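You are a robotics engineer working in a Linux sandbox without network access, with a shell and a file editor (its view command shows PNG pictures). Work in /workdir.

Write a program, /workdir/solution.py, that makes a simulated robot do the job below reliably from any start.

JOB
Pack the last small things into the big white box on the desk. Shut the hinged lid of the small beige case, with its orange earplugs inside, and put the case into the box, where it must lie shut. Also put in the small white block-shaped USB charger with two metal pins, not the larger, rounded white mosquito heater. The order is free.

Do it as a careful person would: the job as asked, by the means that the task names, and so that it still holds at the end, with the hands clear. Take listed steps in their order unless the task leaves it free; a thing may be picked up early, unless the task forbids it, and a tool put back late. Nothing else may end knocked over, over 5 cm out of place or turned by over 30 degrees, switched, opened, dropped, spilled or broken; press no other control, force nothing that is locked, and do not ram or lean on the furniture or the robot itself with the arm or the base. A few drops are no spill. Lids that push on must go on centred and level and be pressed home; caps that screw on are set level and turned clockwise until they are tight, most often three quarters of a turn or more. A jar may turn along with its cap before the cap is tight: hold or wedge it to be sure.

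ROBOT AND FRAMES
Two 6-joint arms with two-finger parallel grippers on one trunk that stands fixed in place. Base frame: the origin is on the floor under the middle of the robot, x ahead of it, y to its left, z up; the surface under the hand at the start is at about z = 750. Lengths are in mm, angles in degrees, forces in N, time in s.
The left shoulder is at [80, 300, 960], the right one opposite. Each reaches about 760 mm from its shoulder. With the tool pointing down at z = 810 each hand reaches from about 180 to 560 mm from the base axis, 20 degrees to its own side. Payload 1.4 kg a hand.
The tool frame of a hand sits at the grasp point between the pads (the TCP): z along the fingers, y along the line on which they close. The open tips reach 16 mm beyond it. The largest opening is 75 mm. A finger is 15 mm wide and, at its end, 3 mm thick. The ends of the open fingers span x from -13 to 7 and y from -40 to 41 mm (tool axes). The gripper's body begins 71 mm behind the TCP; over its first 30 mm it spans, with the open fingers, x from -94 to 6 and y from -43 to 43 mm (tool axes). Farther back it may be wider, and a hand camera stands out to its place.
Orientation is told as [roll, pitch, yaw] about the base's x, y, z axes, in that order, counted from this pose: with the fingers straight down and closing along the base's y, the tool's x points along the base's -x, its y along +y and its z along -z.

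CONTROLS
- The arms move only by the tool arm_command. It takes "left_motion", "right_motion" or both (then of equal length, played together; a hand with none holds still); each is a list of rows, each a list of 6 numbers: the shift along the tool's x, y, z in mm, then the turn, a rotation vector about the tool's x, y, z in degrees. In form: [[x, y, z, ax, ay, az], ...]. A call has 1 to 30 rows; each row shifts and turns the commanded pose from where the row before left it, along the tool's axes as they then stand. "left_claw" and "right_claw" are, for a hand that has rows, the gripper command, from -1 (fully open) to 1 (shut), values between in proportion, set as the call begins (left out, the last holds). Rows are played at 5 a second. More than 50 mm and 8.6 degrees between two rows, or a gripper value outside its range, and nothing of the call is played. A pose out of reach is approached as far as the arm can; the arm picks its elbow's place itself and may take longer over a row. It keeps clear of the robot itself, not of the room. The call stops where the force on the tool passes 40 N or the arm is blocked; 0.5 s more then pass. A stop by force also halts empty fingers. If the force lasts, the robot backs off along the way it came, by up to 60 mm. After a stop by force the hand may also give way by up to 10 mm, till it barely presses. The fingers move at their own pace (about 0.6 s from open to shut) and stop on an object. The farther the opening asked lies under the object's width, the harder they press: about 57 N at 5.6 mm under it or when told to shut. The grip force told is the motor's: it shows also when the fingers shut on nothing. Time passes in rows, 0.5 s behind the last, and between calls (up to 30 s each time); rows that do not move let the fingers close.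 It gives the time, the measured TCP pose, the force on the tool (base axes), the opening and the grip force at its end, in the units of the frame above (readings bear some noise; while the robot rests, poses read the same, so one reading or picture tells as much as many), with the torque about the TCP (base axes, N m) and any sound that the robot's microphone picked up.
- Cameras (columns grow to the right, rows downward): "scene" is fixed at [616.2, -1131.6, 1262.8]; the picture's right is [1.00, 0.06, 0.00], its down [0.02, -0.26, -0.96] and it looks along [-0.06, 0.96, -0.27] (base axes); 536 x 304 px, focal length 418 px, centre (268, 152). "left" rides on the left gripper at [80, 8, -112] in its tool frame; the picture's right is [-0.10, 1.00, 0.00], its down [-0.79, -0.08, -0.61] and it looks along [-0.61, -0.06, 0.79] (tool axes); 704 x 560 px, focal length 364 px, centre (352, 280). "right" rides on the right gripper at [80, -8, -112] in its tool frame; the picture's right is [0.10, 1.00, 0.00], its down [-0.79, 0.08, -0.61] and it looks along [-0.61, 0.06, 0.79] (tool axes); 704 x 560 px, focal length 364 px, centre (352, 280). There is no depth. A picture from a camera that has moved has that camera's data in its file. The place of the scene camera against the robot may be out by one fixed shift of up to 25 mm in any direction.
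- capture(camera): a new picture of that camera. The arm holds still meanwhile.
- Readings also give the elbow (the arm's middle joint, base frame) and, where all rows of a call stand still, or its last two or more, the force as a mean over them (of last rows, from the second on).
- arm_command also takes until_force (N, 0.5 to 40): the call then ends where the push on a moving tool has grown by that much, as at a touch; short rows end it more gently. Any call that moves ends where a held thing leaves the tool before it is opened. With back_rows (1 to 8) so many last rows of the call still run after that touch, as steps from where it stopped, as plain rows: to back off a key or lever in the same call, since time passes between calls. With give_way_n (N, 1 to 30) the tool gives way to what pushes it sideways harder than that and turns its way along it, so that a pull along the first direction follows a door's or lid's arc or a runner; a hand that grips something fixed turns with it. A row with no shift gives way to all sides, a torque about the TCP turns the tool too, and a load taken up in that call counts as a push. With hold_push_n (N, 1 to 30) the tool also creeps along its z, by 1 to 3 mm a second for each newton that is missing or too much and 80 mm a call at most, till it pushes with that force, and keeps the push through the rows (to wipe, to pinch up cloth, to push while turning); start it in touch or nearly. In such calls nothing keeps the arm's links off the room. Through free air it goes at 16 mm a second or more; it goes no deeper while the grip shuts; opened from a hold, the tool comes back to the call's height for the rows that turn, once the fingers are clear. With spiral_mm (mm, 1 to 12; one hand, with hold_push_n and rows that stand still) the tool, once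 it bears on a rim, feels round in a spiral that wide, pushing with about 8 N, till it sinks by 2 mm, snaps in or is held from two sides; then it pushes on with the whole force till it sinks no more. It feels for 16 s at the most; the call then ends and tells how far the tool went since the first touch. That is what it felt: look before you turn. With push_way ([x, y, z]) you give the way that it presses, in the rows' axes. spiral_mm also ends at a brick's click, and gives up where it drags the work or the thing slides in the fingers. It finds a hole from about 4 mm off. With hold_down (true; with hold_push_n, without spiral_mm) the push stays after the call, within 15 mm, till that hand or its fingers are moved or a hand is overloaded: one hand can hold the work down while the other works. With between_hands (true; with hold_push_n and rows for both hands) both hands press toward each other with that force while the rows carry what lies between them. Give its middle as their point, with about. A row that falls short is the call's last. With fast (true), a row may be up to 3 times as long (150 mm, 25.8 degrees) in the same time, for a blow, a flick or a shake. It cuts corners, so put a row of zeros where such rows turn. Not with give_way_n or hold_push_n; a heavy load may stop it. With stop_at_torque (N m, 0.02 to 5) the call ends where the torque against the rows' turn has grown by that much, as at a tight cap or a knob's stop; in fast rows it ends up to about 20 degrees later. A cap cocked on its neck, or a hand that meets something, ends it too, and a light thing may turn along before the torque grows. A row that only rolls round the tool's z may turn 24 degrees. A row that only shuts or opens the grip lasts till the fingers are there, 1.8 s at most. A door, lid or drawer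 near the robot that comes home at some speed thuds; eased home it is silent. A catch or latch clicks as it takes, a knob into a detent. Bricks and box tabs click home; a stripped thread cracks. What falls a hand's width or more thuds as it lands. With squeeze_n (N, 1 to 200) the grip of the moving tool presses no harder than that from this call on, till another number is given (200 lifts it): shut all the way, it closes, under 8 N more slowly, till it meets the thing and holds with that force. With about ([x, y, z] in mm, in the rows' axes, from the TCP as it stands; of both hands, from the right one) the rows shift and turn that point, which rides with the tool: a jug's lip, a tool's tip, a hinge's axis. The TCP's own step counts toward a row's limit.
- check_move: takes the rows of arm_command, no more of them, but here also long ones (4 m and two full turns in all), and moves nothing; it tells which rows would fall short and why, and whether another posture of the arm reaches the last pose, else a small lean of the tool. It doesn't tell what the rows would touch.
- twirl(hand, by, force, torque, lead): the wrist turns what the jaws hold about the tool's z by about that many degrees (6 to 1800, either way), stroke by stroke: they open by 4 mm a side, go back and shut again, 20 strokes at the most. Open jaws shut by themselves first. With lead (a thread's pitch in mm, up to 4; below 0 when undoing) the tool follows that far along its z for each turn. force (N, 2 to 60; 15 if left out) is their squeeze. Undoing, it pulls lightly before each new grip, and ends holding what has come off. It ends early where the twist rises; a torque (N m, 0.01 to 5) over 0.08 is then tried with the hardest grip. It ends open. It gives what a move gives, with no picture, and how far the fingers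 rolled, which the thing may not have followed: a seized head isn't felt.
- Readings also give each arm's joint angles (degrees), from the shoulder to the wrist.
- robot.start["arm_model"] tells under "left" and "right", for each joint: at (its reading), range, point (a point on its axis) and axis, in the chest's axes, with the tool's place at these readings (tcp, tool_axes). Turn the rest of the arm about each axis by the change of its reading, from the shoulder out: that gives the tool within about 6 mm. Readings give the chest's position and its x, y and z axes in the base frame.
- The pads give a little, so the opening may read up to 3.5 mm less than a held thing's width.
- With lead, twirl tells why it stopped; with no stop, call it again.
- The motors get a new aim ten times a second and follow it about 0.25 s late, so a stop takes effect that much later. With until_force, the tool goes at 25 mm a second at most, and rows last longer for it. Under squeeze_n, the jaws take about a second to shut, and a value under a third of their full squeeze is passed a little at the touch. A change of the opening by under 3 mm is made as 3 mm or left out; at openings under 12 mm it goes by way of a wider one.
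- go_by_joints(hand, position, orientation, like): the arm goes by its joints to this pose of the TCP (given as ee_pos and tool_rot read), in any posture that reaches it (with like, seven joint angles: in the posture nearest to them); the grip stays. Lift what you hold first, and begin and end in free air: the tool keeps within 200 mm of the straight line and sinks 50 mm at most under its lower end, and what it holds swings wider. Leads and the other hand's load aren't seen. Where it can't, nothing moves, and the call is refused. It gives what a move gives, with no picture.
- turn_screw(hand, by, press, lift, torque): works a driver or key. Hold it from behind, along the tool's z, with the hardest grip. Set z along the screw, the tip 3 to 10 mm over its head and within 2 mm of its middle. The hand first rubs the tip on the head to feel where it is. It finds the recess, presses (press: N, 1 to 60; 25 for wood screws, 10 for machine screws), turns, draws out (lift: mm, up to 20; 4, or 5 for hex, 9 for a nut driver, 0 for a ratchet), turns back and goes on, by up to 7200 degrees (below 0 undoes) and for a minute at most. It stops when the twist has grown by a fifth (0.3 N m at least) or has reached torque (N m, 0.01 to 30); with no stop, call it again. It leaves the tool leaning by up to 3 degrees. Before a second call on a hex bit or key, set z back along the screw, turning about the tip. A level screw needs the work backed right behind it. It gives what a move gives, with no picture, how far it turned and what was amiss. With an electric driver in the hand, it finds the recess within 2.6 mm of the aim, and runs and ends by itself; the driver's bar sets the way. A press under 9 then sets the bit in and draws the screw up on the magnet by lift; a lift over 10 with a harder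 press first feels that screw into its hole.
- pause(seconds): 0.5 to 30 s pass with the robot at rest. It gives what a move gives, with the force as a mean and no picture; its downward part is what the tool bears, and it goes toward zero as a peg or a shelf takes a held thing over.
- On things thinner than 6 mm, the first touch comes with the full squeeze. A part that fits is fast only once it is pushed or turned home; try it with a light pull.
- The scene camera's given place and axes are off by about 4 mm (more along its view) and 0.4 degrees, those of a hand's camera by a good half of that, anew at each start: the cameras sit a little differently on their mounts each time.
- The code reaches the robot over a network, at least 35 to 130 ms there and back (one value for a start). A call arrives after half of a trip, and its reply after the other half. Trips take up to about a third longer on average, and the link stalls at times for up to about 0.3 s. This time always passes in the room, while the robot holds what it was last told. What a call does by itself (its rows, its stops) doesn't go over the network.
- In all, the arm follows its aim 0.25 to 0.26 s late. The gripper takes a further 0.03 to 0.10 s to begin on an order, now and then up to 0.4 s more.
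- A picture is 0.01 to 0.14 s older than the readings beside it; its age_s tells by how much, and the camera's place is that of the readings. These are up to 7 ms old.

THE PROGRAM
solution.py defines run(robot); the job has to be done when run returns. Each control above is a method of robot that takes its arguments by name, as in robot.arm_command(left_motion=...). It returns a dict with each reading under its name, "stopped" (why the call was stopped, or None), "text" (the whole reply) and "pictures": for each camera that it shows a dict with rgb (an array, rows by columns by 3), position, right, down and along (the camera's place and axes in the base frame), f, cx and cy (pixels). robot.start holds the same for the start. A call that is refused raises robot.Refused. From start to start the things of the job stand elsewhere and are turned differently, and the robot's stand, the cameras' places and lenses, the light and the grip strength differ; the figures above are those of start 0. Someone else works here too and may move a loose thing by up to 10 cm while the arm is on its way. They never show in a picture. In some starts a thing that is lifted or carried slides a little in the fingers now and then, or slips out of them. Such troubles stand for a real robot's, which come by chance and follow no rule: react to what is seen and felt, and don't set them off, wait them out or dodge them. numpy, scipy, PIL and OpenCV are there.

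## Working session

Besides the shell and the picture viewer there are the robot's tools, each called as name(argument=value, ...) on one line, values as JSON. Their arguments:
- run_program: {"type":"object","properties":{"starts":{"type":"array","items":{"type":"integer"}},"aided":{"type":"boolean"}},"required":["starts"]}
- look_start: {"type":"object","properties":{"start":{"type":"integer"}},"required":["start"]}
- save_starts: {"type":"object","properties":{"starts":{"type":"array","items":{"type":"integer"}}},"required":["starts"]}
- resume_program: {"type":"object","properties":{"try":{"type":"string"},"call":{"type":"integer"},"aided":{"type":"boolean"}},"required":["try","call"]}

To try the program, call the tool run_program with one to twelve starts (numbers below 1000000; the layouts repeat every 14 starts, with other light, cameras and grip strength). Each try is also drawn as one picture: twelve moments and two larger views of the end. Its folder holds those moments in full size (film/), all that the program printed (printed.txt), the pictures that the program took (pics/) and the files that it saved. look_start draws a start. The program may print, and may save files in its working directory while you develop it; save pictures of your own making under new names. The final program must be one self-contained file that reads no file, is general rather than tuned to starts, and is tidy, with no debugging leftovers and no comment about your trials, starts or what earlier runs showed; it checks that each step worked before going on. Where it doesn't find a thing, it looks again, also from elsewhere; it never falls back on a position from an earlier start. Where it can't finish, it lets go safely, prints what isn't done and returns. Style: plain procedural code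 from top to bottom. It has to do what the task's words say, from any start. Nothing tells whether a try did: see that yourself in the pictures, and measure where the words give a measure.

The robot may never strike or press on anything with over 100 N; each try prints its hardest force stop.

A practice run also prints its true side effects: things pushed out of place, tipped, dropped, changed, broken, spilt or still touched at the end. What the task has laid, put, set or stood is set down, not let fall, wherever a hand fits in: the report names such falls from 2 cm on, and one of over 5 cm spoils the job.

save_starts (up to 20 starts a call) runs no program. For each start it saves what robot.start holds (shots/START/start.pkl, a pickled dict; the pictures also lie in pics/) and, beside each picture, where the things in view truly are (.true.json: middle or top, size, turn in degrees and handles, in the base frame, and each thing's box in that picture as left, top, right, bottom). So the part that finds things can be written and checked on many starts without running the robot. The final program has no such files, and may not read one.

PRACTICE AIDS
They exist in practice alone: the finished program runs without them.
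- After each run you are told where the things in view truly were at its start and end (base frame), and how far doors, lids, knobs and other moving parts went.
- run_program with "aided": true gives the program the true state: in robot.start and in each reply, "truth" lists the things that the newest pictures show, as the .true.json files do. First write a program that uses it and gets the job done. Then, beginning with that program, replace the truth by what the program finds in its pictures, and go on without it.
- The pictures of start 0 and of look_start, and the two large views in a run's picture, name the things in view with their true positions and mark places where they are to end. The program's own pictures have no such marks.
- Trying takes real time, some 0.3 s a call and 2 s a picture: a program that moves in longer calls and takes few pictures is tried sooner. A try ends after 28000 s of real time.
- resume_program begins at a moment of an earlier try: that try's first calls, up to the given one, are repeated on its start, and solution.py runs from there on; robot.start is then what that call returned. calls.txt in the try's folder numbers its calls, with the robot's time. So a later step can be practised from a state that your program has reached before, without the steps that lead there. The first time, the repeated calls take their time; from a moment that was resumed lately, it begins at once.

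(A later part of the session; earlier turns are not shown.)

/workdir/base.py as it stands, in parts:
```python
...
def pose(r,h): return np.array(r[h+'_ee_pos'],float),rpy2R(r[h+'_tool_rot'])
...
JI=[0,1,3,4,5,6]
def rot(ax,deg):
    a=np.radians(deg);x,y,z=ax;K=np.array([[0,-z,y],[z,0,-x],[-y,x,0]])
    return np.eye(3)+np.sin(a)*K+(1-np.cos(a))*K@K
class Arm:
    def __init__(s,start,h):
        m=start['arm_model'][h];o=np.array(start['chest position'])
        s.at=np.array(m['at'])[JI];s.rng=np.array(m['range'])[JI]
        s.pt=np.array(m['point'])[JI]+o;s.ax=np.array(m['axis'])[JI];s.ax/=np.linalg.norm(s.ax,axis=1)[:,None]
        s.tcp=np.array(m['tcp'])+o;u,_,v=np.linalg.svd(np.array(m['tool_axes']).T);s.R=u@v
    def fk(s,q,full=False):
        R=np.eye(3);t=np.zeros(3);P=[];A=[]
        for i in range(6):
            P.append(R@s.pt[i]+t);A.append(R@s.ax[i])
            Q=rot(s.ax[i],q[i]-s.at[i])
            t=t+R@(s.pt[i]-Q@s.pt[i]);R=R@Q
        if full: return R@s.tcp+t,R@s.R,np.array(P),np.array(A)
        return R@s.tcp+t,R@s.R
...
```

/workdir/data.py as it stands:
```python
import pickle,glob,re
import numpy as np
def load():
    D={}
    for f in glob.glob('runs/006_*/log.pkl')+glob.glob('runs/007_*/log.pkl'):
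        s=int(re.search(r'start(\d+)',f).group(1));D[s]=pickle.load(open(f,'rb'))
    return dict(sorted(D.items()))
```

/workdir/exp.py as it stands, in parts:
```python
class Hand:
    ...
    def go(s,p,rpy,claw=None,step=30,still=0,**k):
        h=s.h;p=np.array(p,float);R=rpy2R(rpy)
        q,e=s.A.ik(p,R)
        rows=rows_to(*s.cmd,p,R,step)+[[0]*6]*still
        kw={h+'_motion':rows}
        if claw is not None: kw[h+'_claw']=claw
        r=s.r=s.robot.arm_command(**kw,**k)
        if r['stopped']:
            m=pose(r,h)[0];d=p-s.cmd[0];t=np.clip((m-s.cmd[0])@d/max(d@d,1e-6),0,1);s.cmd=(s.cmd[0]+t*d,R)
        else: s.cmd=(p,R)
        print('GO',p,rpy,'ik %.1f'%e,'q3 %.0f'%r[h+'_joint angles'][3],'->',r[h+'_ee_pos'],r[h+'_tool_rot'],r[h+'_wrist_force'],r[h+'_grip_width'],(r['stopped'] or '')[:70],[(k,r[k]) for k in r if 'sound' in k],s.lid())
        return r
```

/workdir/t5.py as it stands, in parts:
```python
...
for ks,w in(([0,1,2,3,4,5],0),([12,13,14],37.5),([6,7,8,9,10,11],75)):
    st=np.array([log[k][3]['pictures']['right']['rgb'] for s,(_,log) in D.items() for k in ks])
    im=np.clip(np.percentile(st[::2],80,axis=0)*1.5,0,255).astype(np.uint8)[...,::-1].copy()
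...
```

View /workdir/m.png

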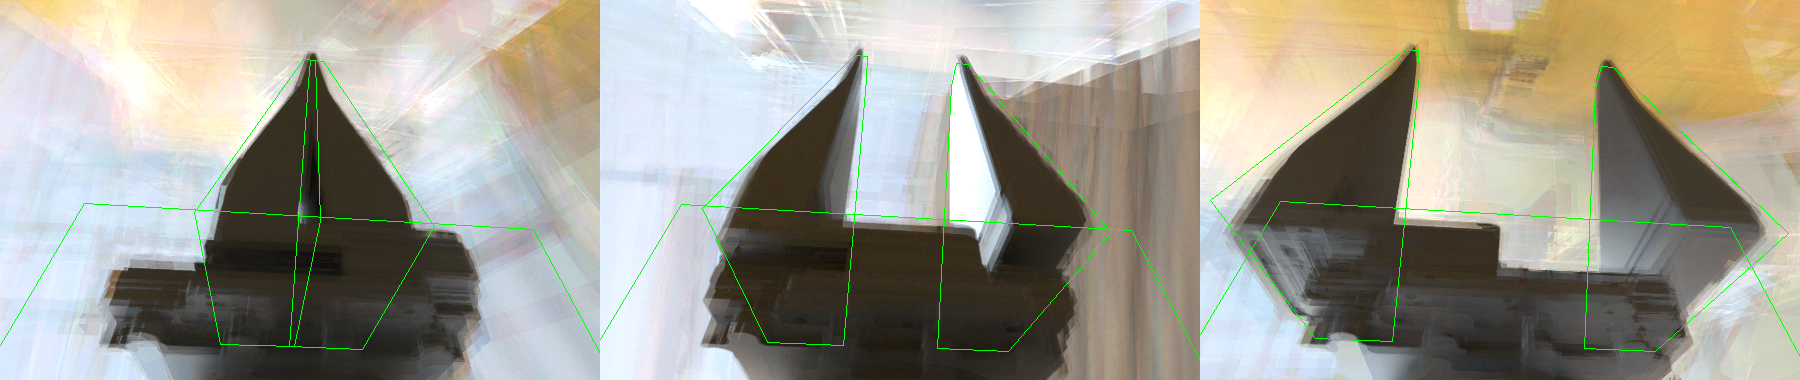

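```bash
cd /workdir; cat > vis.py <<'E'
import numpy as np, cv2
from base import *
from scipy.optimize import least_squares
BOX=np.array([228.,303.,125.]);WALL=3.
def rv(v): return Rot.from_rotvec(np.radians(v)).as_matrix()
def rz(a): return rot((0,0,1),a)
def make_view(r,c,h):
    cam=c['pictures'][h];p,R=pose(r,h)
    M=np.array([cam['right'],cam['down'],cam['along']]);u,_,v=np.linalg.svd(M);M=u@v
    im=cam['rgb'].astype(np.float32)
    sm=cv2.GaussianBlur(im,(0,0),0.9)
    V=dict(rgb=cam['rgb'],f=cam['f'],c=np.array([cam['cx'],cam['cy']])-0.5,q=np.array(r[h+'_joint angles'])[JI],p=p,R=R,
       mount=(R.T@(cam['position']-p),M@R),
       blue=np.log((sm[...,2]+3)/(sm[...,1]+3)),red=np.log((sm[...,0]+3)/(sm[...,1]+3)),lum=np.log(cv2.GaussianBlur(im.mean(2),(0,0),0.6)+8))
    w=r[h+'_grip_width']
    parts=[[(x,y,z) for x in(9,-90) for y in(-45,45) for z in(-64,-100)]]
    for s in(-1,1):
        parts.append([(x,s*(w/2+y),z) for x,y,z in[(3,-1,15),(3,4,15),(-8,-1,15),(-8,4,15),(8,-1,-64),(8,27,-64),(6,20,-50),(-80,-1,-60),(-80,27,-60)]])
    m=np.zeros(im.shape[:2],np.uint8)
    for P in parts: cv2.fillConvexPoly(m,cv2.convexHull(np.int32(project(V,V['mount'],np.array(P,float)))),1)
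    m=cv2.dilate(m,np.ones((11,11),np.uint8));m[:3]=m[-3:]=1;m[:,:3]=m[:,-3:]=1
    V['free']=(1-m).astype(np.float32)
    return V
def camera(V,p,R): return p+R@V['mount'][0],V['mount'][1]@R.T
def project(V,cam,P):
    L=(P-cam[0])@cam[1].T
    return L[...,:2]/np.maximum(L[...,2:],5)*V['f']+V['c']
def sample(im,U):
    U=np.clip(U,-9,2000).astype(np.float32)
    return cv2.remap(im,U.reshape(len(U),-1,2),None,cv2.INTER_LINEAR,borderMode=cv2.BORDER_CONSTANT).reshape(U.shape[:-1])
def box_edges(eye):
    C=np.array([[-1,-1,0],[1,-1,0],[1,1,0],[-1,1,0]],float);up=np.array([0,0,BOX[2]])
    out=[];foot=C*BOX/2;rim=C*(BOX-WALL)/2+up
    seen=[(eye-foot[i])@(C[i]+C[(i+1)%4])>5 for i in range(4)]
    for i in range(4):
        j=(i+1)%4
        if eye[2]>BOX[2]+15 or seen[i]: out.append((rim[i],rim[j],'rim'))
        if seen[i]: out.append((foot[j],foot[i],'step'))
        if seen[i] and not seen[i-1]: out.append((foot[i],foot[i]+up,'step'))
        if seen[i] and not seen[j]: out.append((foot[j]+up,foot[j],'step'))
    return out
def edge_response(V,U,n,kind,width):
    if kind=='step':
        return np.clip((sample(V['blue'],U+1.5*n)-sample(V['blue'],U-1.5*n))/0.5,0,1)
    k=(1.5+0.7*width)*n
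    mid=sample(V['lum'],U)
    return np.clip((mid-np.maximum(sample(V['lum'],U+k),sample(V['lum'],U-k)))/0.25,0,1)
def trace_box(V,cam,reach):
    """cam in box frame"""
    obs=[];score=0
    d=np.linspace(-reach,reach,41)
    for a,b,kind in box_edges(cam[0]):
        P=a+np.linspace(0.04,0.96,60)[:,None]*(b-a)
        U=project(V,cam,P);z=(P-cam[0])@cam[1][2]
        ok=(sample(V['free'],U)>0.99)&(z>20)
        if ok.sum()<8: continue
        P,U,z=P[ok],U[ok],z[ok];t=U[-1]-U[0];L=np.linalg.norm(t)
        if L<25: continue
        t/=L;n=np.array([-t[1],t[0]]);s=(U-U[0])@t/L
        G=U[:,None]+d[:,None]*n
        Z=edge_response(V,G,n,kind,(WALL*V['f']/z*0.8)[:,None,None])*sample(V['free'],G)
        i0,i1=np.mgrid[:41,:41]
        idx=np.rint(i0[...,None]*(1-s)+i1[...,None]*s).astype(int)
        S=np.sqrt(Z)[np.arange(len(s)),idx].mean(-1)-0.002*np.abs(i0-i1)*reach/L*10
        i,j=np.unravel_index(S.argmax(),S.shape)
        if S[i,j]<0.4: continue
        w=np.maximum(S-0.9*S[i,j],0)*(np.abs(i0-i)+np.abs(i1-j)<14);w/=w.sum()
        q=S[i,j]*min(1,np.sqrt(len(s)/30*L/120))
        obs+=[np.r_[P[0],n,U[0]@n+(w*d[i0]).sum(),q],np.r_[P[-1],n,U[-1]@n+(w*d[i1]).sum(),q]]
        score+=q
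    return np.array(obs).reshape(-1,7),score
def edge_errors(V,cam,obs):
    return ((project(V,cam,obs[:,:3])*obs[:,3:5]).sum(1)-obs[:,5])*obs[:,6]
def in_frame(cam,b):
    R=rz(b[3]);return R.T@(cam[0]-b[:3]),cam[1]@R
E
cat > t6.py <<'E'
from vis import *
from data import *
import sys
np.set_printoptions(precision=1,suppress=True,linewidth=200)
D=load();rng=np.random.default_rng(0)
out={}
def draw(V,cam):
    im=V['rgb'][...,::-1].copy()
    for a,b,k in box_edges(cam[0]):
        U=project(V,cam,a+np.linspace(0,1,20)[:,None]*(b-a))
        for u in U: cv2.circle(im,tuple(np.int32(np.clip(u,-999,9999)*16)),16,(255,0,255) if k=='rim' else (0,255,0),-1,cv2.LINE_AA,4)
    return im
for s,(st,log) in D.items():
    box=np.array([736,-63 if s==0 else -13,750,-1.])
    prev=np.zeros(6);ims=[]
    for k,(h,q1,r,c) in enumerate(log):
        V=make_view(r,c,h)
        cam=lambda x:in_frame(camera(V,V['p']+x[:3],V['R']@rv(x[3:])),box)
        best=(-1,None)
        for tr in range(14 if k==0 else 5):
            x=prev+(rng.normal(size=6)*[5,5,5,3,3,3] if tr else 0)*(1 if k==0 else .5)
            for reach in(30,15,6,3):
                obs,sc=trace_box(V,cam(x),reach)
                if len(obs)<2: break
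                x=least_squares(lambda x:np.r_[edge_errors(V,cam(x),obs)*2,(x-prev)/[15,15,15,5,5,5]],x,loss='soft_l1').x
            if sc>best[0]: best=(sc,x,obs)
        sc,x,obs=best
        if k<2: prev=x
        e=edge_errors(V,cam(x),obs) if len(obs) else np.zeros(1)
        out[s,k]=(x,obs,sc)
        if s in(2,3): print(s,k,x,'%.1f'%sc,len(obs)//2,'%.2f'%np.sqrt((e**2).mean()))
        ims.append(cv2.resize(draw(V,cam(x)),None,fx=.6,fy=.6,interpolation=cv2.INTER_AREA))
    ims=ims[:6]+ims[7:]
    cv2.imwrite(f'fit{s}.png',np.vstack([np.hstack(ims[i:i+4]) for i in range(0,16,4)]))
pickle.dump(out,open('fits.pkl','wb'))
E
time python3 t6.py
```

```text
2 0 [  0.2  -5.7 -10.3  -0.4   7.    0.1] 2.9 4 0.20
2 1 [  1.3 -16.1 -14.8   2.2   6.2  -1.8] 4.3 6 0.20
2 2 [  4.2 -22.9 -11.4   4.2   4.4  -3.2] 4.7 6 0.32
2 3 [  1.9  -9.8 -15.5  -6.3   2.5  -1.7] 4.9 6 0.13
2 4 [  1.5 -16.  -16.7   6.3   2.7  -1.2] 3.4 5 0.09
2 5 [ -0.8   3.  -14.9  -4.5   5.5   2.2] 3.4 6 0.13
2 6 [  0.2 -13.7  -4.8   2.    6.4  -1.1] 2.8 4 0.10
2 7 [-0.7 -7.4 -9.  -7.   1.2  1.5] 1.8 3 0.05
2 8 [  1.2 -17.8 -17.3   2.3   6.5  -2.1] 0.2 1 0.04
2 9 [ -0.1 -16.1 -16.7   0.8   6.1   0.1] 0.9 1 0.01
2 10 [  4.  -16.1 -10.8   3.1   4.3  -2.9] 0.9 1 0.00
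2 11 [  2.2 -16.1 -11.9   3.6   5.2  -3.7] 0.5 1 0.01
2 12 [  1.7 -14.9 -18.5   2.2   6.1  -2.8] 4.7 7 0.19
2 13 [ -1.8  -8.4 -24.5   0.8   7.3  -2.1] 3.7 5 0.37
2 14 [  1.3 -16.1 -14.8   2.2   6.2  -1.8] 0.0 0 0.00
2 15 [  1.3 -16.1 -14.8   2.2   6.2  -1.8] 0.0 0 0.00
2 16 [-10.4  -7.9 -32.3   3.    7.4  -1.7] 3.1 5 0.08
3 0 [ 3.1 -0.7  3.8 -2.8 -2.2  5.7] 4.3 5 0.12
3 1 [-1.   2.2  5.6 -2.9 -0.8  6.3] 5.9 7 0.12
3 2 [-2.2  2.8  4.  -3.   0.5  6.4] 6.2 7 0.20
3 3 [-7.6  1.7 -0.4  0.4 -3.2  6.1] 5.2 7 0.07
3 4 [ 1.1 -3.1  9.1 -2.7  1.4  6.2] 4.5 5 0.23
3 5 [-2.8 -0.1  7.5 -0.8 -3.1  5.1] 4.8 6 0.07
3 6 [ 0.1  1.9  3.  -3.1 -1.1  6.1] 3.8 5 0.04
3 7 [-3.6 -1.9  3.7  0.3 -3.6  5. ] 2.1 4 0.05
3 8 [ 2.6  2.1  9.3 -0.9 -2.4  6.4] 0.9 1 0.00
3 9 [-2.5  2.   5.3 -2.6 -1.9  5.7] 2.3 3 0.03
3 10 [-1.8  2.7  3.8 -3.   0.3  6.3] 1.4 2 0.00
3 11 [-1.9  2.2  2.6 -3.   0.3  6.4] 0.5 1 0.00
3 12 [-2.5  1.9  4.9 -2.9 -0.5  6.4] 6.0 7 0.17
3 13 [-1.7  1.6  6.4 -2.8 -1.1  6.1] 3.6 4 0.07
3 14 [-1.1 -3.2  8.8 -1.2 -1.9  6.6] 0.7 1 0.00
3 15 [-7.4 -2.9 -0.3  1.3 -2.5  6.1] 5.1 6 0.17
3 16 [ 0.4 -4.2  9.9 -1.5  2.2  5.9] 4.4 5 0.40
real	0m24.482s
user	0m24.553s
sys	0m0.208s
```

View /workdir/fit2.png

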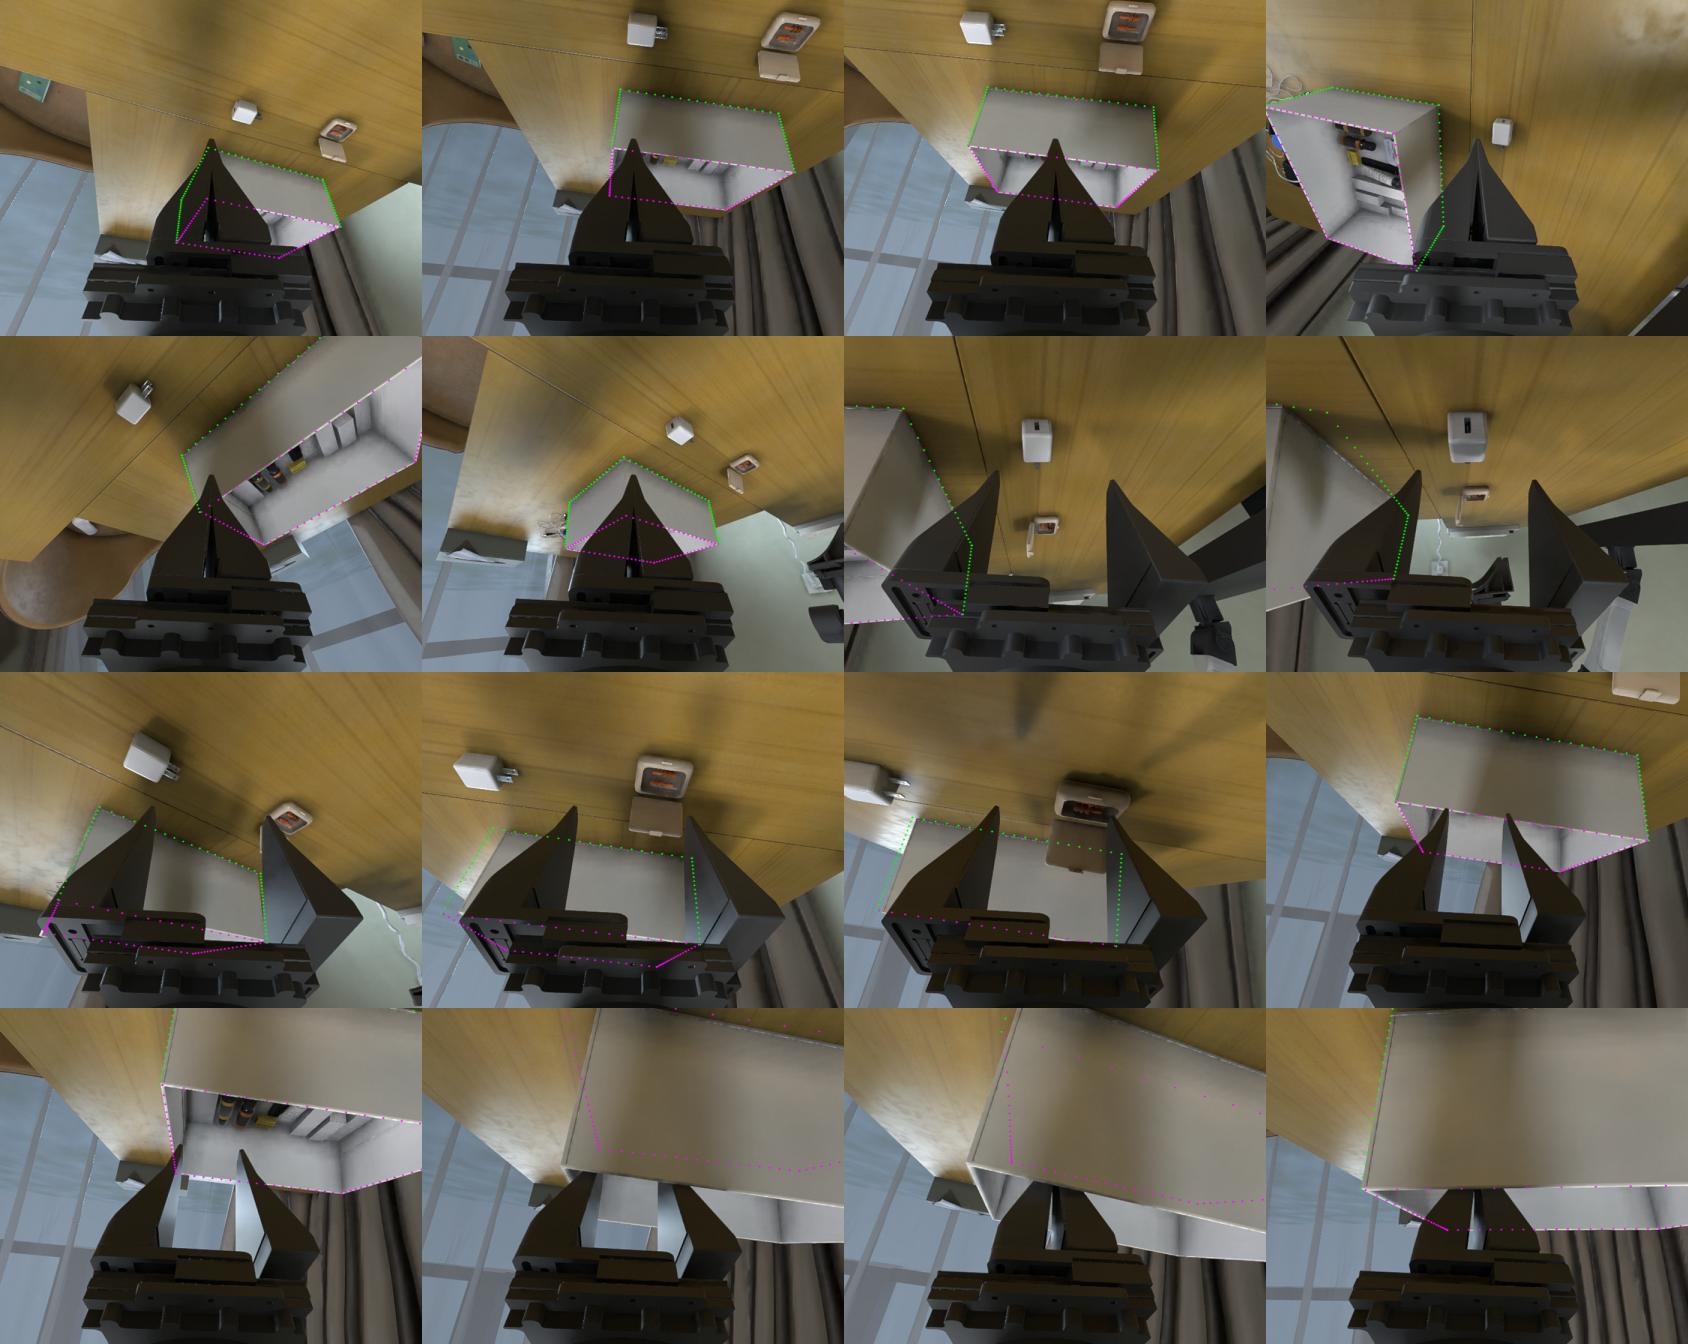

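```bash
cd /workdir; cat > t7.py <<'E'
from vis import *
from data import *
np.set_printoptions(precision=1,suppress=True,linewidth=200)
D=load();F=pickle.load(open('fits.pkl','rb'))
def grav(a,q):
    p,R,P,A=a.fk(q,True)
    ms=[(1.3,(P[1]+P[2])/2,1),(1.0,(P[2]+P[3])/2,2),(0.45,P[4],3),(0.4,P[5],4),(0.6,P[5]+R[:,2]*50,5)]
    t=np.zeros(6)
    for m,c,k in ms:
        for i in range(k+1): t[i]+=A[i]@np.cross((c-P[i])/1000,[0,0,-9.81*m])
    return t
for mode in('off','off+flex','off+flex+mount','off+flex+mount+lash'):
  print(mode);allr=[]
  for s,(st,log) in D.items():
    a=Arm(st,'right');box0=np.array([736,-63 if s==0 else -13,750,-1.])
    ks=[k for k in range(17) if F[s,k][2]>2.7 and not(s==2 and k>13)]
    Vs={k:make_view(*log[k][2:],'right') for k in ks}
    G={k:grav(a,Vs[k]['q']) for k in ks}
    S={k:np.sign(log[k][1]-(log[k-1][1] if k else a.at)) for k in ks}
    sig=np.r_[[4]*6,np.array([1e-4,.2,.3,.5,.5,1e-4]) if 'flex' in mode else [1e-4]*6,[1.5]*3+[.3]*3 if 'mount' in mode else [1e-4]*6,[.5,.5,.5,.4],[.3]*6 if 'lash' in mode else [1e-4]*6]
    def hand(x,k):
        p,R=a.fk(Vs[k]['q']+x[:6]+x[6:12]*G[k]+x[22:28]*S[k]);return p+R@x[12:15],R@rv(x[15:18])
    def res(x):
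        x=x*sig
        return np.r_[np.concatenate([edge_errors(Vs[k],in_frame(camera(Vs[k],*hand(x,k)),box0+x[18:22]),F[s,k][1]) for k in ks]),x/sig]
    r=least_squares(res,np.zeros(28),loss='soft_l1');x=r.x*sig
    dd=[]
    for k in ks:
        if F[s,k][2]<4: continue
        V=Vs[k];p,R=hand(x,k)
        y=least_squares(lambda y:np.r_[edge_errors(V,in_frame(camera(V,p+y[:3],rv(y[3:])@R),box0+x[18:22]),F[s,k][1])*2,y/[5,5,5,2,2,2]],np.zeros(6),loss='soft_l1').x
        dd.append(y)
    allr+=dd
    print(' ',s,'rms %.2f'%np.sqrt((r.fun[:-28]**2).mean()),'off',x[:6],'flex',np.round(x[7:11]*10,1),'mount',x[12:18],'lash',x[22:],'res',np.sqrt((np.array(dd)**2).mean(0)))
E
time python3 t7.py
```

```text
off
  0 rms 2.41 off [-0.3  1.  -2.7  1.9 -0.3  2.8] flex [ 0.  0.  0. -0.] mount [-0. -0. -0.  0. -0.  0.] lash [-0.  0. -0. -0.  0.  0.] res [2.5 2.8 1.7 0.3 0.4 0.3]
  2 rms 2.14 off [ 0.2  2.3 -2.4  7.6  0.4  0.6] flex [ 0.  0.  0. -0.] mount [-0.  0. -0. -0. -0. -0.] lash [-0. -0.  0.  0.  0.  0.] res [3.1 5.1 3.6 0.5 0.1 0.8]
  3 rms 1.65 off [-1.1  0.9 -2.4 -0.2 -2.4  5.6] flex [ 0.  0.  0. -0.] mount [-0.  0. -0. -0. -0. -0.] lash [-0. -0.  0. -0.  0.  0.] res [1.6 2.3 2.3 0.2 0.3 0.3]
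  4 rms 1.75 off [-0.1  0.9 -1.1 -0.9 -1.4 -1. ] flex [ 0.  0.  0. -0.] mount [-0.  0. -0. -0. -0. -0.] lash [-0. -0.  0.  0.  0.  0.] res [2.6 2.  1.6 0.3 0.4 0.2]
  5 rms 2.45 off [-0.2  0.1 -0.  -2.1 -1.  -2.8] flex [ 0.  0.  0. -0.] mount [ 0. -0. -0.  0. -0.  0.] lash [-0.  0. -0.  0.  0. -0.] res [1.5 2.3 1.8 0.6 0.5 0.3]
  7 rms 1.63 off [ 0.1  0.9 -1.5  0.4  0.7 -0.8] flex [ 0.  0.  0. -0.] mount [-0. -0. -0.  0. -0.  0.] lash [-0. -0.  0. -0.  0.  0.] res [1.7 1.7 1.5 0.3 0.5 0.2]
  9 rms 1.86 off [ 1.   1.  -1.9  1.2  2.2  1. ] flex [ 0.  0.  0. -0.] mount [ 0.  0. -0. -0. -0. -0.] lash [-0. -0.  0.  0.  0.  0.] res [1.7 1.8 1.6 0.2 0.4 0.2]
  11 rms 1.46 off [-0.9  1.2 -2.  -3.1 -1.8  3.4] flex [ 0.  0.  0. -0.] mount [ 0. -0. -0.  0. -0.  0.] lash [-0.  0. -0. -0.  0. -0.] res [1.8 2.  1.2 0.2 0.3 0.1]
  13 rms 1.35 off [-0.2  0.7 -1.3 -3.  -0.5 -1.2] flex [ 0.  0.  0. -0.] mount [-0. -0. -0.  0. -0.  0.] lash [-0.  0.  0. -0.  0.  0.] res [1.7 1.8 1.9 0.3 0.5 0.2]
off+flex
  0 rms 1.96 off [-0.1 -2.6 -0.1 -0.5 -0.3  3. ] flex [ 1.3  1.7 10.5  3.5] mount [-0. -0. -0.  0. -0.  0.] lash [-0.  0. -0. -0.  0.  0.] res [1.4 3.1 1.7 0.5 0.3 0.3]
  2 rms 1.57 off [ 0.4  3.2 -8.3  7.6  0.4  1.1] flex [ -0.6   9.8  -0.9 -22.2] mount [-0.  0.  0. -0. -0. -0.] lash [-0. -0.  0.  0.  0.  0.] res [3.4 4.5 3.1 0.6 0.3 0.7]
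  3 rms 1.61 off [-0.8 -3.5  2.6 -2.  -2.2  5.6] flex [ 1.8 -1.9  5.  15.9] mount [-0.  0. -0. -0. -0. -0.] lash [-0. -0.  0. -0.  0.  0.] res [2.  2.  2.1 0.2 0.3 0.3]
  4 rms 1.60 off [-0.1 -1.1  0.8 -1.5 -1.5 -1.2] flex [ 1.  -0.3 -1.  -1. ] mount [ 0.  0. -0. -0. -0. -0.] lash [-0. -0.  0.  0.  0.  0.] res [1.7 1.9 1.5 0.3 0.4 0.2]
  5 rms 2.02 off [-0.2 -3.6 -0.  -4.8 -1.1 -3.2] flex [ 1.3  7.1  5.9 11.6] mount [ 0. -0. -0.  0.  0.  0.] lash [-0.  0. -0.  0. -0. -0.] res [1.8 2.7 2.  0.8 0.4 0.4]
  7 rms 1.32 off [ 0.3 -1.7  0.9 -1.4  0.7 -0.8] flex [1.  0.5 5.  1. ] mount [-0. -0. -0.  0. -0.  0.] lash [-0. -0.  0. -0.  0. -0.] res [0.9 1.6 0.7 0.3 0.2 0.2]
  9 rms 1.49 off [ 0.9 -1.4 -1.9 -0.3  2.1  0.9] flex [ 0.8  4.7 -0.  -0.6] mount [ 0.  0. -0. -0. -0. -0.] lash [-0. -0.  0.  0.  0.  0.] res [0.8 1.7 0.9 0.3 0.3 0.2]
  11 rms 1.12 off [-0.6 -4.6  3.2 -6.  -1.8  3.4] flex [2.1 1.1 5.9 7.1] mount [ 0. -0. -0.  0. -0.  0.] lash [-0.  0. -0. -0. -0. -0.] res [2.  1.3 1.3 0.2 0.4 0.1]
  13 rms 1.23 off [-0.  -2.3  4.  -4.7 -0.5 -1.3] flex [ 1.2 -4.5  7.9  3.7] mount [-0. -0. -0.  0. -0.  0.] lash [-0.  0. -0. -0.  0. -0.] res [1.6 1.2 1.7 0.3 0.5 0.2]
off+flex+mount
  0 rms 1.05 off [-0.3 -0.6  1.3 -0.7 -0.7  2.5] flex [ 0.4 -0.2  0.1 -3.4] mount [ 0.2 -1.5 -9.5  0.2 -0.4  0. ] lash [-0. -0.  0.  0.  0.  0.] res [1.  2.2 1.1 0.4 0.2 0.3]
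  2 rms 1.29 off [  0.2   4.5 -12.5   8.4   0.5   1.6] flex [ -0.9  13.1   3.4 -24.3] mount [-3.9  2.4  6.  -0.1  0.1 -0. ] lash [-0. -0. -0.  0.  0.  0.] res [3.6 3.2 1.9 0.6 0.4 0.3]
  3 rms 0.87 off [-1.  -2.6  5.4 -3.9 -2.5  5.2] flex [ 1.2 -3.1 -1.4 13.2] mount [ -1.9   0.9 -10.8  -0.1  -0.4  -0. ] lash [-0. -0.  0. -0.  0.  0.] res [1.4 1.2 0.5 0.1 0.2 0.2]
  4 rms 1.12 off [-0.3 -0.6  1.9 -2.2 -1.6 -1.5] flex [ 0.6 -1.2 -0.1 -1.8] mount [ 0.9  2.  -5.3  0.1 -0.3 -0. ] lash [-0. -0.  0.  0.  0.  0.] res [1.1 1.7 1.5 0.3 0.4 0.3]
  5 rms 1.82 off [-0.3 -2.2  1.  -4.7 -1.5 -3.4] flex [0.6 5.1 1.6 2.1] mount [ 1.5  0.6 -8.8  0.3 -0.1 -0. ] lash [-0. -0.  0.  0. -0. -0.] res [2.1 1.2 2.6 0.6 0.5 0.4]
  7 rms 1.15 off [ 0.2 -0.8  2.2 -2.1  0.5 -0.9] flex [ 0.5 -0.7  2.4 -0.1] mount [-0.   0.2 -5.8  0.1 -0.3 -0. ] lash [-0. -0.  0. -0.  0.  0.] res [0.9 1.6 0.5 0.2 0.2 0.2]
  9 rms 0.93 off [ 0.8 -0.7 -0.5 -0.5  2.2  0.7] flex [ 0.5  2.1  1.  -0.4] mount [ 0.9  1.1 -2.9 -0.2 -0.3 -0. ] lash [-0. -0.  0. -0.  0. -0.] res [0.8 1.4 0.7 0.2 0.2 0.2]
  11 rms 0.89 off [-0.6 -3.7  8.4 -7.2 -2.   3.3] flex [ 1.8 -5.3 -0.3 -0.2] mount [  1.6  -1.1 -15.2  -0.   -0.3   0. ] lash [-0.  0. -0.  0. -0. -0.] res [1.8 0.8 1.3 0.2 0.4 0.2]
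  13 rms 1.06 off [-0.1 -1.5  5.3 -5.4 -0.7 -1.4] flex [ 0.8 -5.8  6.3 -0.3] mount [-0.3  1.3 -5.8  0.4 -0.2 -0. ] lash [-0.  0.  0. -0. -0. -0.] res [1.6 1.1 1.3 0.2 0.4 0.3]
off+flex+mount+lash
  0 rms 0.71 off [-0.3 -1.   1.9 -0.8 -0.7  2.2] flex [ 0.6 -1.5  2.4 -3.1] mount [ 0.2 -1.6 -8.4  0.1 -0.2  0. ] lash [-0.1 -0.1 -0.  -0.  -0.  -0.1] res [0.8 1.  1.2 0.3 0.2 0.2]
  2 rms 0.83 off [ -0.    4.6 -13.9   9.5   0.4   0.9] flex [ -1.2  13.8   3.  -12.9] mount [-2.4  1.8 11.6 -0.2 -0.1 -0. ] lash [-0.2  0.   0.   0.1  0.  -0.2] res [2.7 2.2 1.5 0.4 0.2 0.3]
  3 rms 0.54 off [-1.1 -2.3  5.7 -4.1 -2.6  5.1] flex [ 1.1 -3.9  0.7  8.1] mount [-2.3  1.  -9.5 -0.  -0.3 -0. ] lash [-0.1 -0.   0.   0.  -0.1 -0.1] res [1.3 0.8 0.5 0.1 0.1 0.1]
  4 rms 0.67 off [-0.3 -0.4  2.2 -2.3 -1.6 -1.6] flex [ 0.5 -2.6  2.9 -3.9] mount [ 0.2  1.4 -3.  -0.  -0.1 -0. ] lash [-0.1 -0.  -0.   0.  -0.  -0.1] res [1.  1.  1.4 0.2 0.3 0.2]
  5 rms 1.41 off [-0.4 -1.8  2.1 -4.6 -1.7 -3.7] flex [ 0.2  2.7  2.8 -0.2] mount [ 1.5 -0.1 -7.5  0.3 -0.2 -0. ] lash [-0.2  0.   0.   0.1 -0.1 -0.3] res [1.8 1.4 2.5 0.5 0.5 0.2]
  7 rms 0.58 off [ 0.1 -0.9  4.  -2.4  0.5 -1.3] flex [ 0.6 -4.3  7.5  0.7] mount [-0.2  0.3 -5.   0.1 -0.2 -0. ] lash [-0.2 -0.1 -0.1 -0.  -0.  -0.1] res [1.  0.6 0.5 0.1 0.2 0.1]
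  9 rms 0.47 off [ 0.8 -0.7  0.6 -0.5  2.2  0.6] flex [ 0.6 -0.5  4.  -0.9] mount [ 0.9  0.9 -1.9 -0.3 -0.3 -0. ] lash [-0.1 -0.1 -0.1 -0.  -0.  -0.1] res [0.7 0.7 0.9 0.2 0.2 0.1]
  11 rms 0.73 off [-0.6 -3.4  5.9 -6.6 -2.   3.4] flex [ 1.5 -2.2  0.1 -2.1] mount [  1.   -1.4 -11.2  -0.1  -0.3   0. ] lash [-0.1  0.  -0.   0.  -0.1 -0.1] res [1.5 0.9 1.4 0.2 0.3 0.1]
  13 rms 0.86 off [-0.1 -1.4  5.9 -6.  -0.8 -1.5] flex [ 0.6 -6.6  9.7 -3.2] mount [-1.1  0.8 -5.1  0.3 -0.  -0. ] lash [-0.1  0.   0.   0.  -0.1 -0.1] res [1.6 0.6 1.3 0.2 0.4 0.1]
real	0m26.190s
user	0m26.100s
sys	0m0.272s
```

```bash
cd /workdir; cat > t8.py <<'E'
from vis import *
from data import *
from scipy.sparse import lil_matrix
np.set_printoptions(precision=2,suppress=True,linewidth=200)
D=load();F=pickle.load(open('fits.pkl','rb'))
# free pose per picture, shared shape
items=[]
for s,(st,log) in D.items():
    for k in range(17):
        if F[s,k][2]>4 and len(F[s,k][1])>=10 and not(s==2 and k>13):
            V=make_view(*log[k][2:],'right');V={a:V[a] for a in('f','c','mount','p','R')}
            items.append((s,k,V,F[s,k][0],F[s,k][1]))
print(len(items))
def one(g,it,x):
    s,k,V,x0,obs=it
    box=np.array([736,-63 if s==0 else -13,750,-1.])
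    o=obs.copy();P=o[:,:3];rim=(P[:,2]==125)
    P[~rim,:2]*=1+g[0:2]/BOX[:2];P[rim,:2]*=1+g[2:4]/BOX[:2];P[:,2]*=1+g[4]/125
    cam=in_frame(camera(V,V['p']+x[:3],V['R']@rv(x[3:])),box)
    L=(P-cam[0])@cam[1].T;u=L[:,:2]/L[:,2:];u=u*(1+g[5]/100+g[6]/100*(u**2).sum(1,keepdims=True))
    return (((u*V['f']+V['c'])*o[:,3:5]).sum(1)-o[:,5]+g[7]*~rim)*o[:,6]
for sig in([1e-3]*8,[3,3,3,3,3,1e-3,1e-3,1e-3],[1e-3]*5+[3,3,1e-3],[1e-3]*5+[3,3,1],[1e-3,1e-3,3,3,3,1e-3,1e-3,1]):
    sig=np.array(sig,float)
    def res(x): return np.r_[np.concatenate([one(x[:8]*sig,it,x[8+6*i:14+6*i]) for i,it in enumerate(items)])*4,x[:8]]
    x0=np.r_[np.zeros(8),np.concatenate([it[3] for it in items])]
    n=len(res(x0));S=lil_matrix((n,len(x0)),dtype=int);S[:,:8]=1;j=0
    for i,it in enumerate(items): S[j:j+len(it[4]),8+6*i:14+6*i]=1;j+=len(it[4])
    r=least_squares(res,x0,jac_sparsity=S,loss='soft_l1',x_scale='jac',max_nfev=40)
    print(r.x[:8]*sig,'cost',r.cost,'med',np.median(np.abs(r.fun))/4)
E
time python3 t8.py
```

```text
63
[-0.  0.  0.  0. -0. -0.  0.  0.] cost 156.59932750629676 med 0.08386545417392163
[ 0.2   0.01  0.06  0.07 -0.43 -0.    0.   -0.  ] cost 140.6961359947188 med 0.07102762623126627
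[-0.    0.    0.    0.   -0.   -0.26 -0.03  0.  ] cost 151.88443603836578 med 0.08144186433591719
[-0.    0.    0.    0.   -0.   -0.25 -0.03  0.02] cost 151.85006956038598 med 0.0816921001225111
[ 0.   -0.    0.26  0.61 -0.5  -0.    0.   -0.42] cost 138.37394313620518 med 0.07482838450363759
real	0m2.504s
user	0m2.440s
sys	0m0.264s
```

```bash
cd /workdir; cat > t7.py <<'E'
from vis import *
from data import *
np.set_printoptions(precision=1,suppress=True,linewidth=220)
D=load();F=pickle.load(open('fits.pkl','rb'))
def grav(a,q):
    p,R,P,A=a.fk(q,True)
    ms=[(1.3,(P[1]+P[2])/2,1),(1.0,(P[2]+P[3])/2,2),(0.45,P[4],3),(0.4,P[5],4),(0.6,P[5]+R[:,2]*50,5)]
    t=np.zeros(6)
    for m,c,k in ms:
        for i in range(k+1): t[i]+=A[i]@np.cross((c-P[i])/1000,[0,0,-9.81*m])
    return t
PRE={}
for s,(st,log) in D.items():
    a=Arm(st,'right')
    ks=[k for k in range(17) if F[s,k][2]>2.7 and not(s==2 and k>13)]
    Vs={k:make_view(*log[k][2:],'right') for k in ks}
    PRE[s]=(a,ks,Vs,{k:grav(a,Vs[k]['q']) for k in ks},{k:np.sign(log[k][1]-(log[k-1][1] if k else a.at)) for k in ks})
print(PRE[3][3])
e=1e-4
for mode in('lash+box','lash+box+flex','lash+box+flex+scale','lash+box+flex+tilt','lash+box+flex+ecc'):
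  print(mode);allr=[]
  for s,(st,log) in D.items():
    box0=np.array([736,-63 if s==0 else -13,750,-1.]);a,ks,Vs,G,S=PRE[s]
    sig=np.r_[[4]*6,np.array([e,.2,.3,.5,.5,e]) if 'flex' in mode else [e]*6,[1]*3+[.2]*3,[20,20,20,.4] if 'box' in mode else [.5]*4,[.2]*6 if 'lash' in mode else [e]*6,[.03 if 'scale' in mode else e]*6,[1 if 'tilt' in mode else e]*2,[1 if 'ecc' in mode else e]*12]
    def hand(x,k):
        q=Vs[k]['q']
        p,R=a.fk(q+x[:6]+x[6:12]*G[k]+x[22:28]*S[k]+x[28:34]*(q-a.at)+x[36:42]*np.sin(np.radians(2*q))+x[42:48]*np.cos(np.radians(2*q)));T=rv(np.r_[x[34:36],0]);o=a.pt[0]
        return o+T@(p+R@x[12:15]-o),T@R@rv(x[15:18])
    def res(x):
        x=x*sig
        return np.r_[np.concatenate([edge_errors(Vs[k],in_frame(camera(Vs[k],*hand(x,k)),box0+x[18:22]),F[s,k][1]) for k in ks]),x/sig]
    r=least_squares(res,np.zeros(len(sig)),loss='soft_l1',max_nfev=30);x=r.x*sig
    dd=[]
    for k in ks:
        if F[s,k][2]<4: continue
        V=Vs[k];p,R=hand(x,k)
        y=least_squares(lambda y:np.r_[edge_errors(V,in_frame(camera(V,p+y[:3],rv(y[3:])@R),box0+x[18:22]),F[s,k][1])*2,y/[5,5,5,2,2,2]],np.zeros(6),loss='soft_l1').x
        dd.append(y)
    allr.append(np.r_[r.cost,np.sqrt((np.array(dd)**2).mean(0))])
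    if s in(0,2,3,5,9,11):print(' ',s,'c %.0f'%r.cost,'off',x[:6],'flex',x[7:11]*10,'mount',x[12:15],'box',x[18:21],'lash',x[22:28]*10,x[28:34]*100 if 'scale' in mode else '',x[34:36] if 'tilt' in mode else '')
  print('  mean',np.mean(allr,0))
E
time python3 t7.py
```

```text
{0: array([0. , 6.7, 5.5, 0.7, 0. , 0. ]), 1: array([ 0. ,  8. ,  5.8,  1. , -0.1,  0. ]), 2: array([ 0. , 10.3,  5.6,  0.8, -0.2,  0. ]), 3: array([ 0. ,  8.2,  5.6,  0.8, -0.1, -0. ]), 4: array([ 0. ,  9.6,  5.8,  0.9, -0.1,  0. ]), 5: array([0. , 7.3, 5.7, 0.8, 0.2, 0. ]), 6: array([ 0. , 10.5,  5.2,  0.5, -0. ,  0. ]), 12: array([ 0. , 10.3,  5.9,  1.1, -0.2,  0. ]), 13: array([ 0. , 11.9,  6. ,  1.2, -0.1,  0. ]), 15: array([ 0. , 11.6,  5.9,  1.1, -0.1, -0. ]), 16: array([ 0. , 11.4,  5.9,  1.1, -0.1,  0. ])}
lash+box
  0 c 39 off [ 0.2  1.2  0.4 -1.4 -0.7  2.2] flex [ 0.  0.  0. -0.] mount [ 0.4 -1.8 -1.4] box [  6.9   8.2 -13.7] lash [-1.8 -0.4 -0.5  0.3 -0.2 -1.3]  
  2 c 37 off [-0.2  0.9 -1.8  8.4  0.2 -0.2] flex [ 0.  0.  0. -0.] mount [ 3.3 -0.3 -2.9] box [-24.3  -3.6  10.2] lash [-2.3 -0.3  0.3  0.2  0.  -0.8]  
  3 c 19 off [-0.7  0.5  0.7 -3.2 -2.6  5.3] flex [0. 0. 0. 0.] mount [-2.3  0.9 -2.5] box [10.3  7.6 -5.5] lash [-1.4 -0.1  0.2  0.3 -0.6 -0.3]  
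  5 c 67 off [-0.6 -0.2  2.4 -4.4 -1.6 -3.6] flex [ 0.  0.  0. -0.] mount [ 0.9  0.1 -1.3] box [12.1 -0.2 -7.9] lash [-2.1 -0.1 -0.2  1.4 -0.6 -3.5]  
  9 c 25 off [ 1.1  0.7 -0.3 -0.1  2.1  0.6] flex [ 0.  0.  0. -0.] mount [ 1.7  0.6 -3.6] box [-0.9  4.  -2.4] lash [-1.2 -0.5 -0.2 -0.1 -0.2 -0.7]  
  11 c 27 off [-0.3  0.6 -1.8 -2.7 -1.9  3.4] flex [ 0.  0.  0. -0.] mount [ 1.9 -1.4 -0.5] box [18.7  7.1  2.6] lash [-1.  -0.  -0.3  0.5 -0.7 -0.9]  
  mean [35.6  1.1  1.3  1.3  0.3  0.3  0.2]
lash+box+flex
  0 c 34 off [ 0.3 -0.1  0.1 -1.2 -0.6  2.3] flex [ 0.4  1.   1.6 -1.4] mount [ 0.1 -1.6 -2. ] box [ 4.4  8.2 -8.1] lash [-1.6 -0.6 -0.6 -0.2 -0.3 -1. ]  
  2 c 24 off [ 0.5 -0.1 -3.5  7.6  0.4  0.4] flex [ 0.4  4.6  4.1 -1. ] mount [0.  0.1 0.1] box [-25.2   2.5   8.6] lash [-1.6  0.2  0.1  0.9  0.4 -1.6]  
  3 c 16 off [-0.6 -0.1  0.8 -3.4 -2.6  5.3] flex [0.3 0.6 1.6 3.3] mount [-2.6  1.  -0.5] box [10.3  7.9 -6.3] lash [-1.4 -0.1  0.1  0.2 -0.5 -0.4]  
  5 c 61 off [-0.4 -0.6 -0.9 -4.6 -1.6 -3.5] flex [-0.   6.2  0.5 -1.3] mount [ 0.8  0.2 -0.5] box [11.3  1.5 -6.7] lash [-1.9  0.   0.   1.2 -0.8 -2.3]  
  9 c 15 off [ 1.2 -0.5 -0.4 -0.3  2.2  0.6] flex [ 0.5  0.5  3.9 -2.3] mount [ 0.6  1.1 -0.5] box [-0.1  5.3 -0.2] lash [-1.2 -0.7 -0.6 -0.4 -0.4 -0.9]  
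  11 c 15 off [-0.1 -0.9 -0.7 -3.8 -1.9  3.5] flex [ 0.6  0.6  2.8 -9.4] mount [ 0.6 -0.9 -0.4] box [16.9  8.4  3.5] lash [-1.  -0.1 -0.5  0.2 -1.1 -0.8]  
  mean [28.   0.9  1.1  1.1  0.3  0.2  0.2]
lash+box+flex+scale
  0 c 31 off [ 0.4 -0.1  1.  -1.  -0.5  2.3] flex [ 0.6 -1.1 -1.9  0.7] mount [ 0.3 -1.5 -1.2] box [ 4.9  7.8 -9.1] lash [-1.5 -0.8 -1.  -0.5 -0.3 -0.7] [-0.5 -1.2 -1.1 -1.5 -0.2 -0.1] 
  2 c 21 off [ 0.8  0.6 -1.9  7.3  0.6  0.6] flex [-0.6  2.2  2.5 -0.1] mount [0.  0.4 0.1] box [-26.9   2.6   7.6] lash [-1.1 -0.2 -0.4  0.4  0.9 -1.6] [-0.3 -0.2 -1.9 -1.6 -0.5  0.3] 
  3 c 15 off [-0.6 -0.2  0.4 -2.6 -2.5  5.3] flex [0.3 0.2 0.3 0.8] mount [-2.5  1.  -0.2] box [ 9.9  7.6 -3.3] lash [-1.3 -0.   0.1  0.1 -0.5 -0.8] [-0.1  0.  -0.  -0.7 -0.6  0.1] 
  5 c 33 off [ 0.2 -4.5  1.7 -2.8 -0.9 -3.3] flex [ 5.6 -2.9 -8.3  0.3] mount [ 1.4  0.9 -0.6] box [14.2  3.1 -5.7] lash [-1.5 -0.3 -1.  -0.2 -0.9 -1.3] [-1.4 -7.9 -1.6 -2.5 -0.9 -0.1] 
  9 c 13 off [ 1.3 -0.4 -0.9  0.9  2.2  0.7] flex [ 0.2  0.  -0.  -0.2] mount [ 0.6  1.2 -0.4] box [-1.6  5.1  4.9] lash [-1.3 -0.6 -0.5 -0.4 -0.5 -0.7] [ 0.1  0.1 -0.4 -1.7  0.3 -0.1] 
  11 c 12 off [-0.  -0.5 -0.9 -2.  -1.9  3.6] flex [ 0.3 -1.9 -2.5 -0.5] mount [ 0.5 -0.8 -0.3] box [16.2  9.  10. ] lash [-1.2  0.1 -0.4  0.2 -1.2 -0.7] [ 0.2 -0.1 -0.4 -2.4  1.5 -0.1] 
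  mean [22.2  0.9  0.9  1.   0.3  0.2  0.2]
lash+box+flex+tilt
  0 c 18 off [ 0.2  1.5 -0.7 -0.7 -0.9  2.5] flex [0.3 1.3 3.  8.6] mount [-0.1 -2.  -1.4] box [ 3.4  7.3 -3.9] lash [-1.6 -0.5 -0.2  0.1 -0.4 -0.8]  [ 0.  -1.8]
  2 c 14 off [ 0.7  0.9 -3.6  8.6  0.6  0.2] flex [ 0.6  1.9  7.1 -0.1] mount [-0.2  0.6 -0.4] box [-26.9   4.7  15.7] lash [-2.1 -0.3  0.   0.3 -0.4 -1.6]  [ 1.2 -0.5]
  3 c 16 off [-0.7 -0.1  0.8 -3.5 -2.6  5.3] flex [0.3 0.7 1.6 3.6] mount [-2.6  1.  -0.5] box [10.3  7.8 -6.6] lash [-1.4 -0.1  0.2  0.2 -0.5 -0.4]  [-0. -0.]
  5 c 33 off [-0.4  1.1 -4.4 -3.3 -2.1 -2.9] flex [-0.3 10.1 -0.2  2.9] mount [ 1.4  0.  -0.3] box [10.   1.6 -0.8] lash [-1.6 -0.1  0.9  1.2 -0.8 -1.7]  [-0.7 -1.8]
  9 c 12 off [ 1.2  0.7 -0.3 -0.8  2.1  0.7] flex [0.5 1.  4.  1.8] mount [ 0.5  1.1 -0.3] box [ 0.1  5.4 -1.6] lash [-1.1 -0.6 -0.4 -0.3 -0.4 -0.6]  [ 0.2 -1. ]
  11 c 10 off [-0.1  0.3 -0.9 -4.2 -2.1  3.7] flex [ 0.5  1.7  4.1 -1.2] mount [ 0.5 -1.1 -0.4] box [15.7  8.3  3.9] lash [-0.9  0.   0.   0.5 -1.  -0.4]  [ 0.1 -1.3]
  mean [16.5  0.6  0.7  0.6  0.1  0.1  0.1]
lash+box+flex+ecc
  0 c 24 off [ 0.2  0.9  0.1  0.3 -0.3  2.2] flex [ 0.5 -2.5  0.7  0.7] mount [-0.2 -1.5 -0.8] box [ 7.4  6.8 -6.5] lash [-1.6 -0.6 -0.9 -0.5 -0.3  0.1]  
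  2 c 12 off [ 0.8  1.6 -0.4  6.2  0.7  0.7] flex [ 0.4  0.5  0.7 -0.5] mount [-0.5  0.2  0. ] box [-24.5   9.    2.8] lash [-1.8 -1.  -0.2 -0.3  0.3 -1.7]  
  3 c 15 off [-0.4  0.2  0.2 -2.1 -2.1  5.3] flex [0.1 0.1 0.6 1. ] mount [-2.5  1.1 -0.2] box [10.7  8.1 -4.5] lash [-1.4 -0.1  0.  -0.1 -0.5 -0.7]  
  5 c 19 off [-0.4  0.7 -0.6 -1.2 -1.  -3.4] flex [-0.1 -1.2 -1.4 -0.1] mount [ 1.4  0.8 -0.6] box [15.4  0.8 -1.3] lash [-1.5 -0.1 -0.8 -0.1 -0.7 -0.8]  
  9 c 9 off [ 1.1 -1.2 -0.9  0.6  2.5  0.6] flex [ 1.1  0.4  1.9 -0. ] mount [ 0.1  1.3 -0.3] box [0.8 5.1 2.9] lash [-1.5 -0.5 -0.3 -0.3 -0.6  0. ]  
  11 c 9 off [-0.  -0.3 -1.2 -1.8 -1.7  3.6] flex [-0.1 -0.6  0.1 -0.3] mount [ 0.4 -0.6 -0.3] box [18.   8.7  7.5] lash [-1.2  0.1 -0.3  0.1 -1.2 -0.1]  
  mean [16.4  0.8  0.8  0.9  0.2  0.2  0.1]
real	0m53.423s
user	1m40.646s
sys	0m0.639s
```

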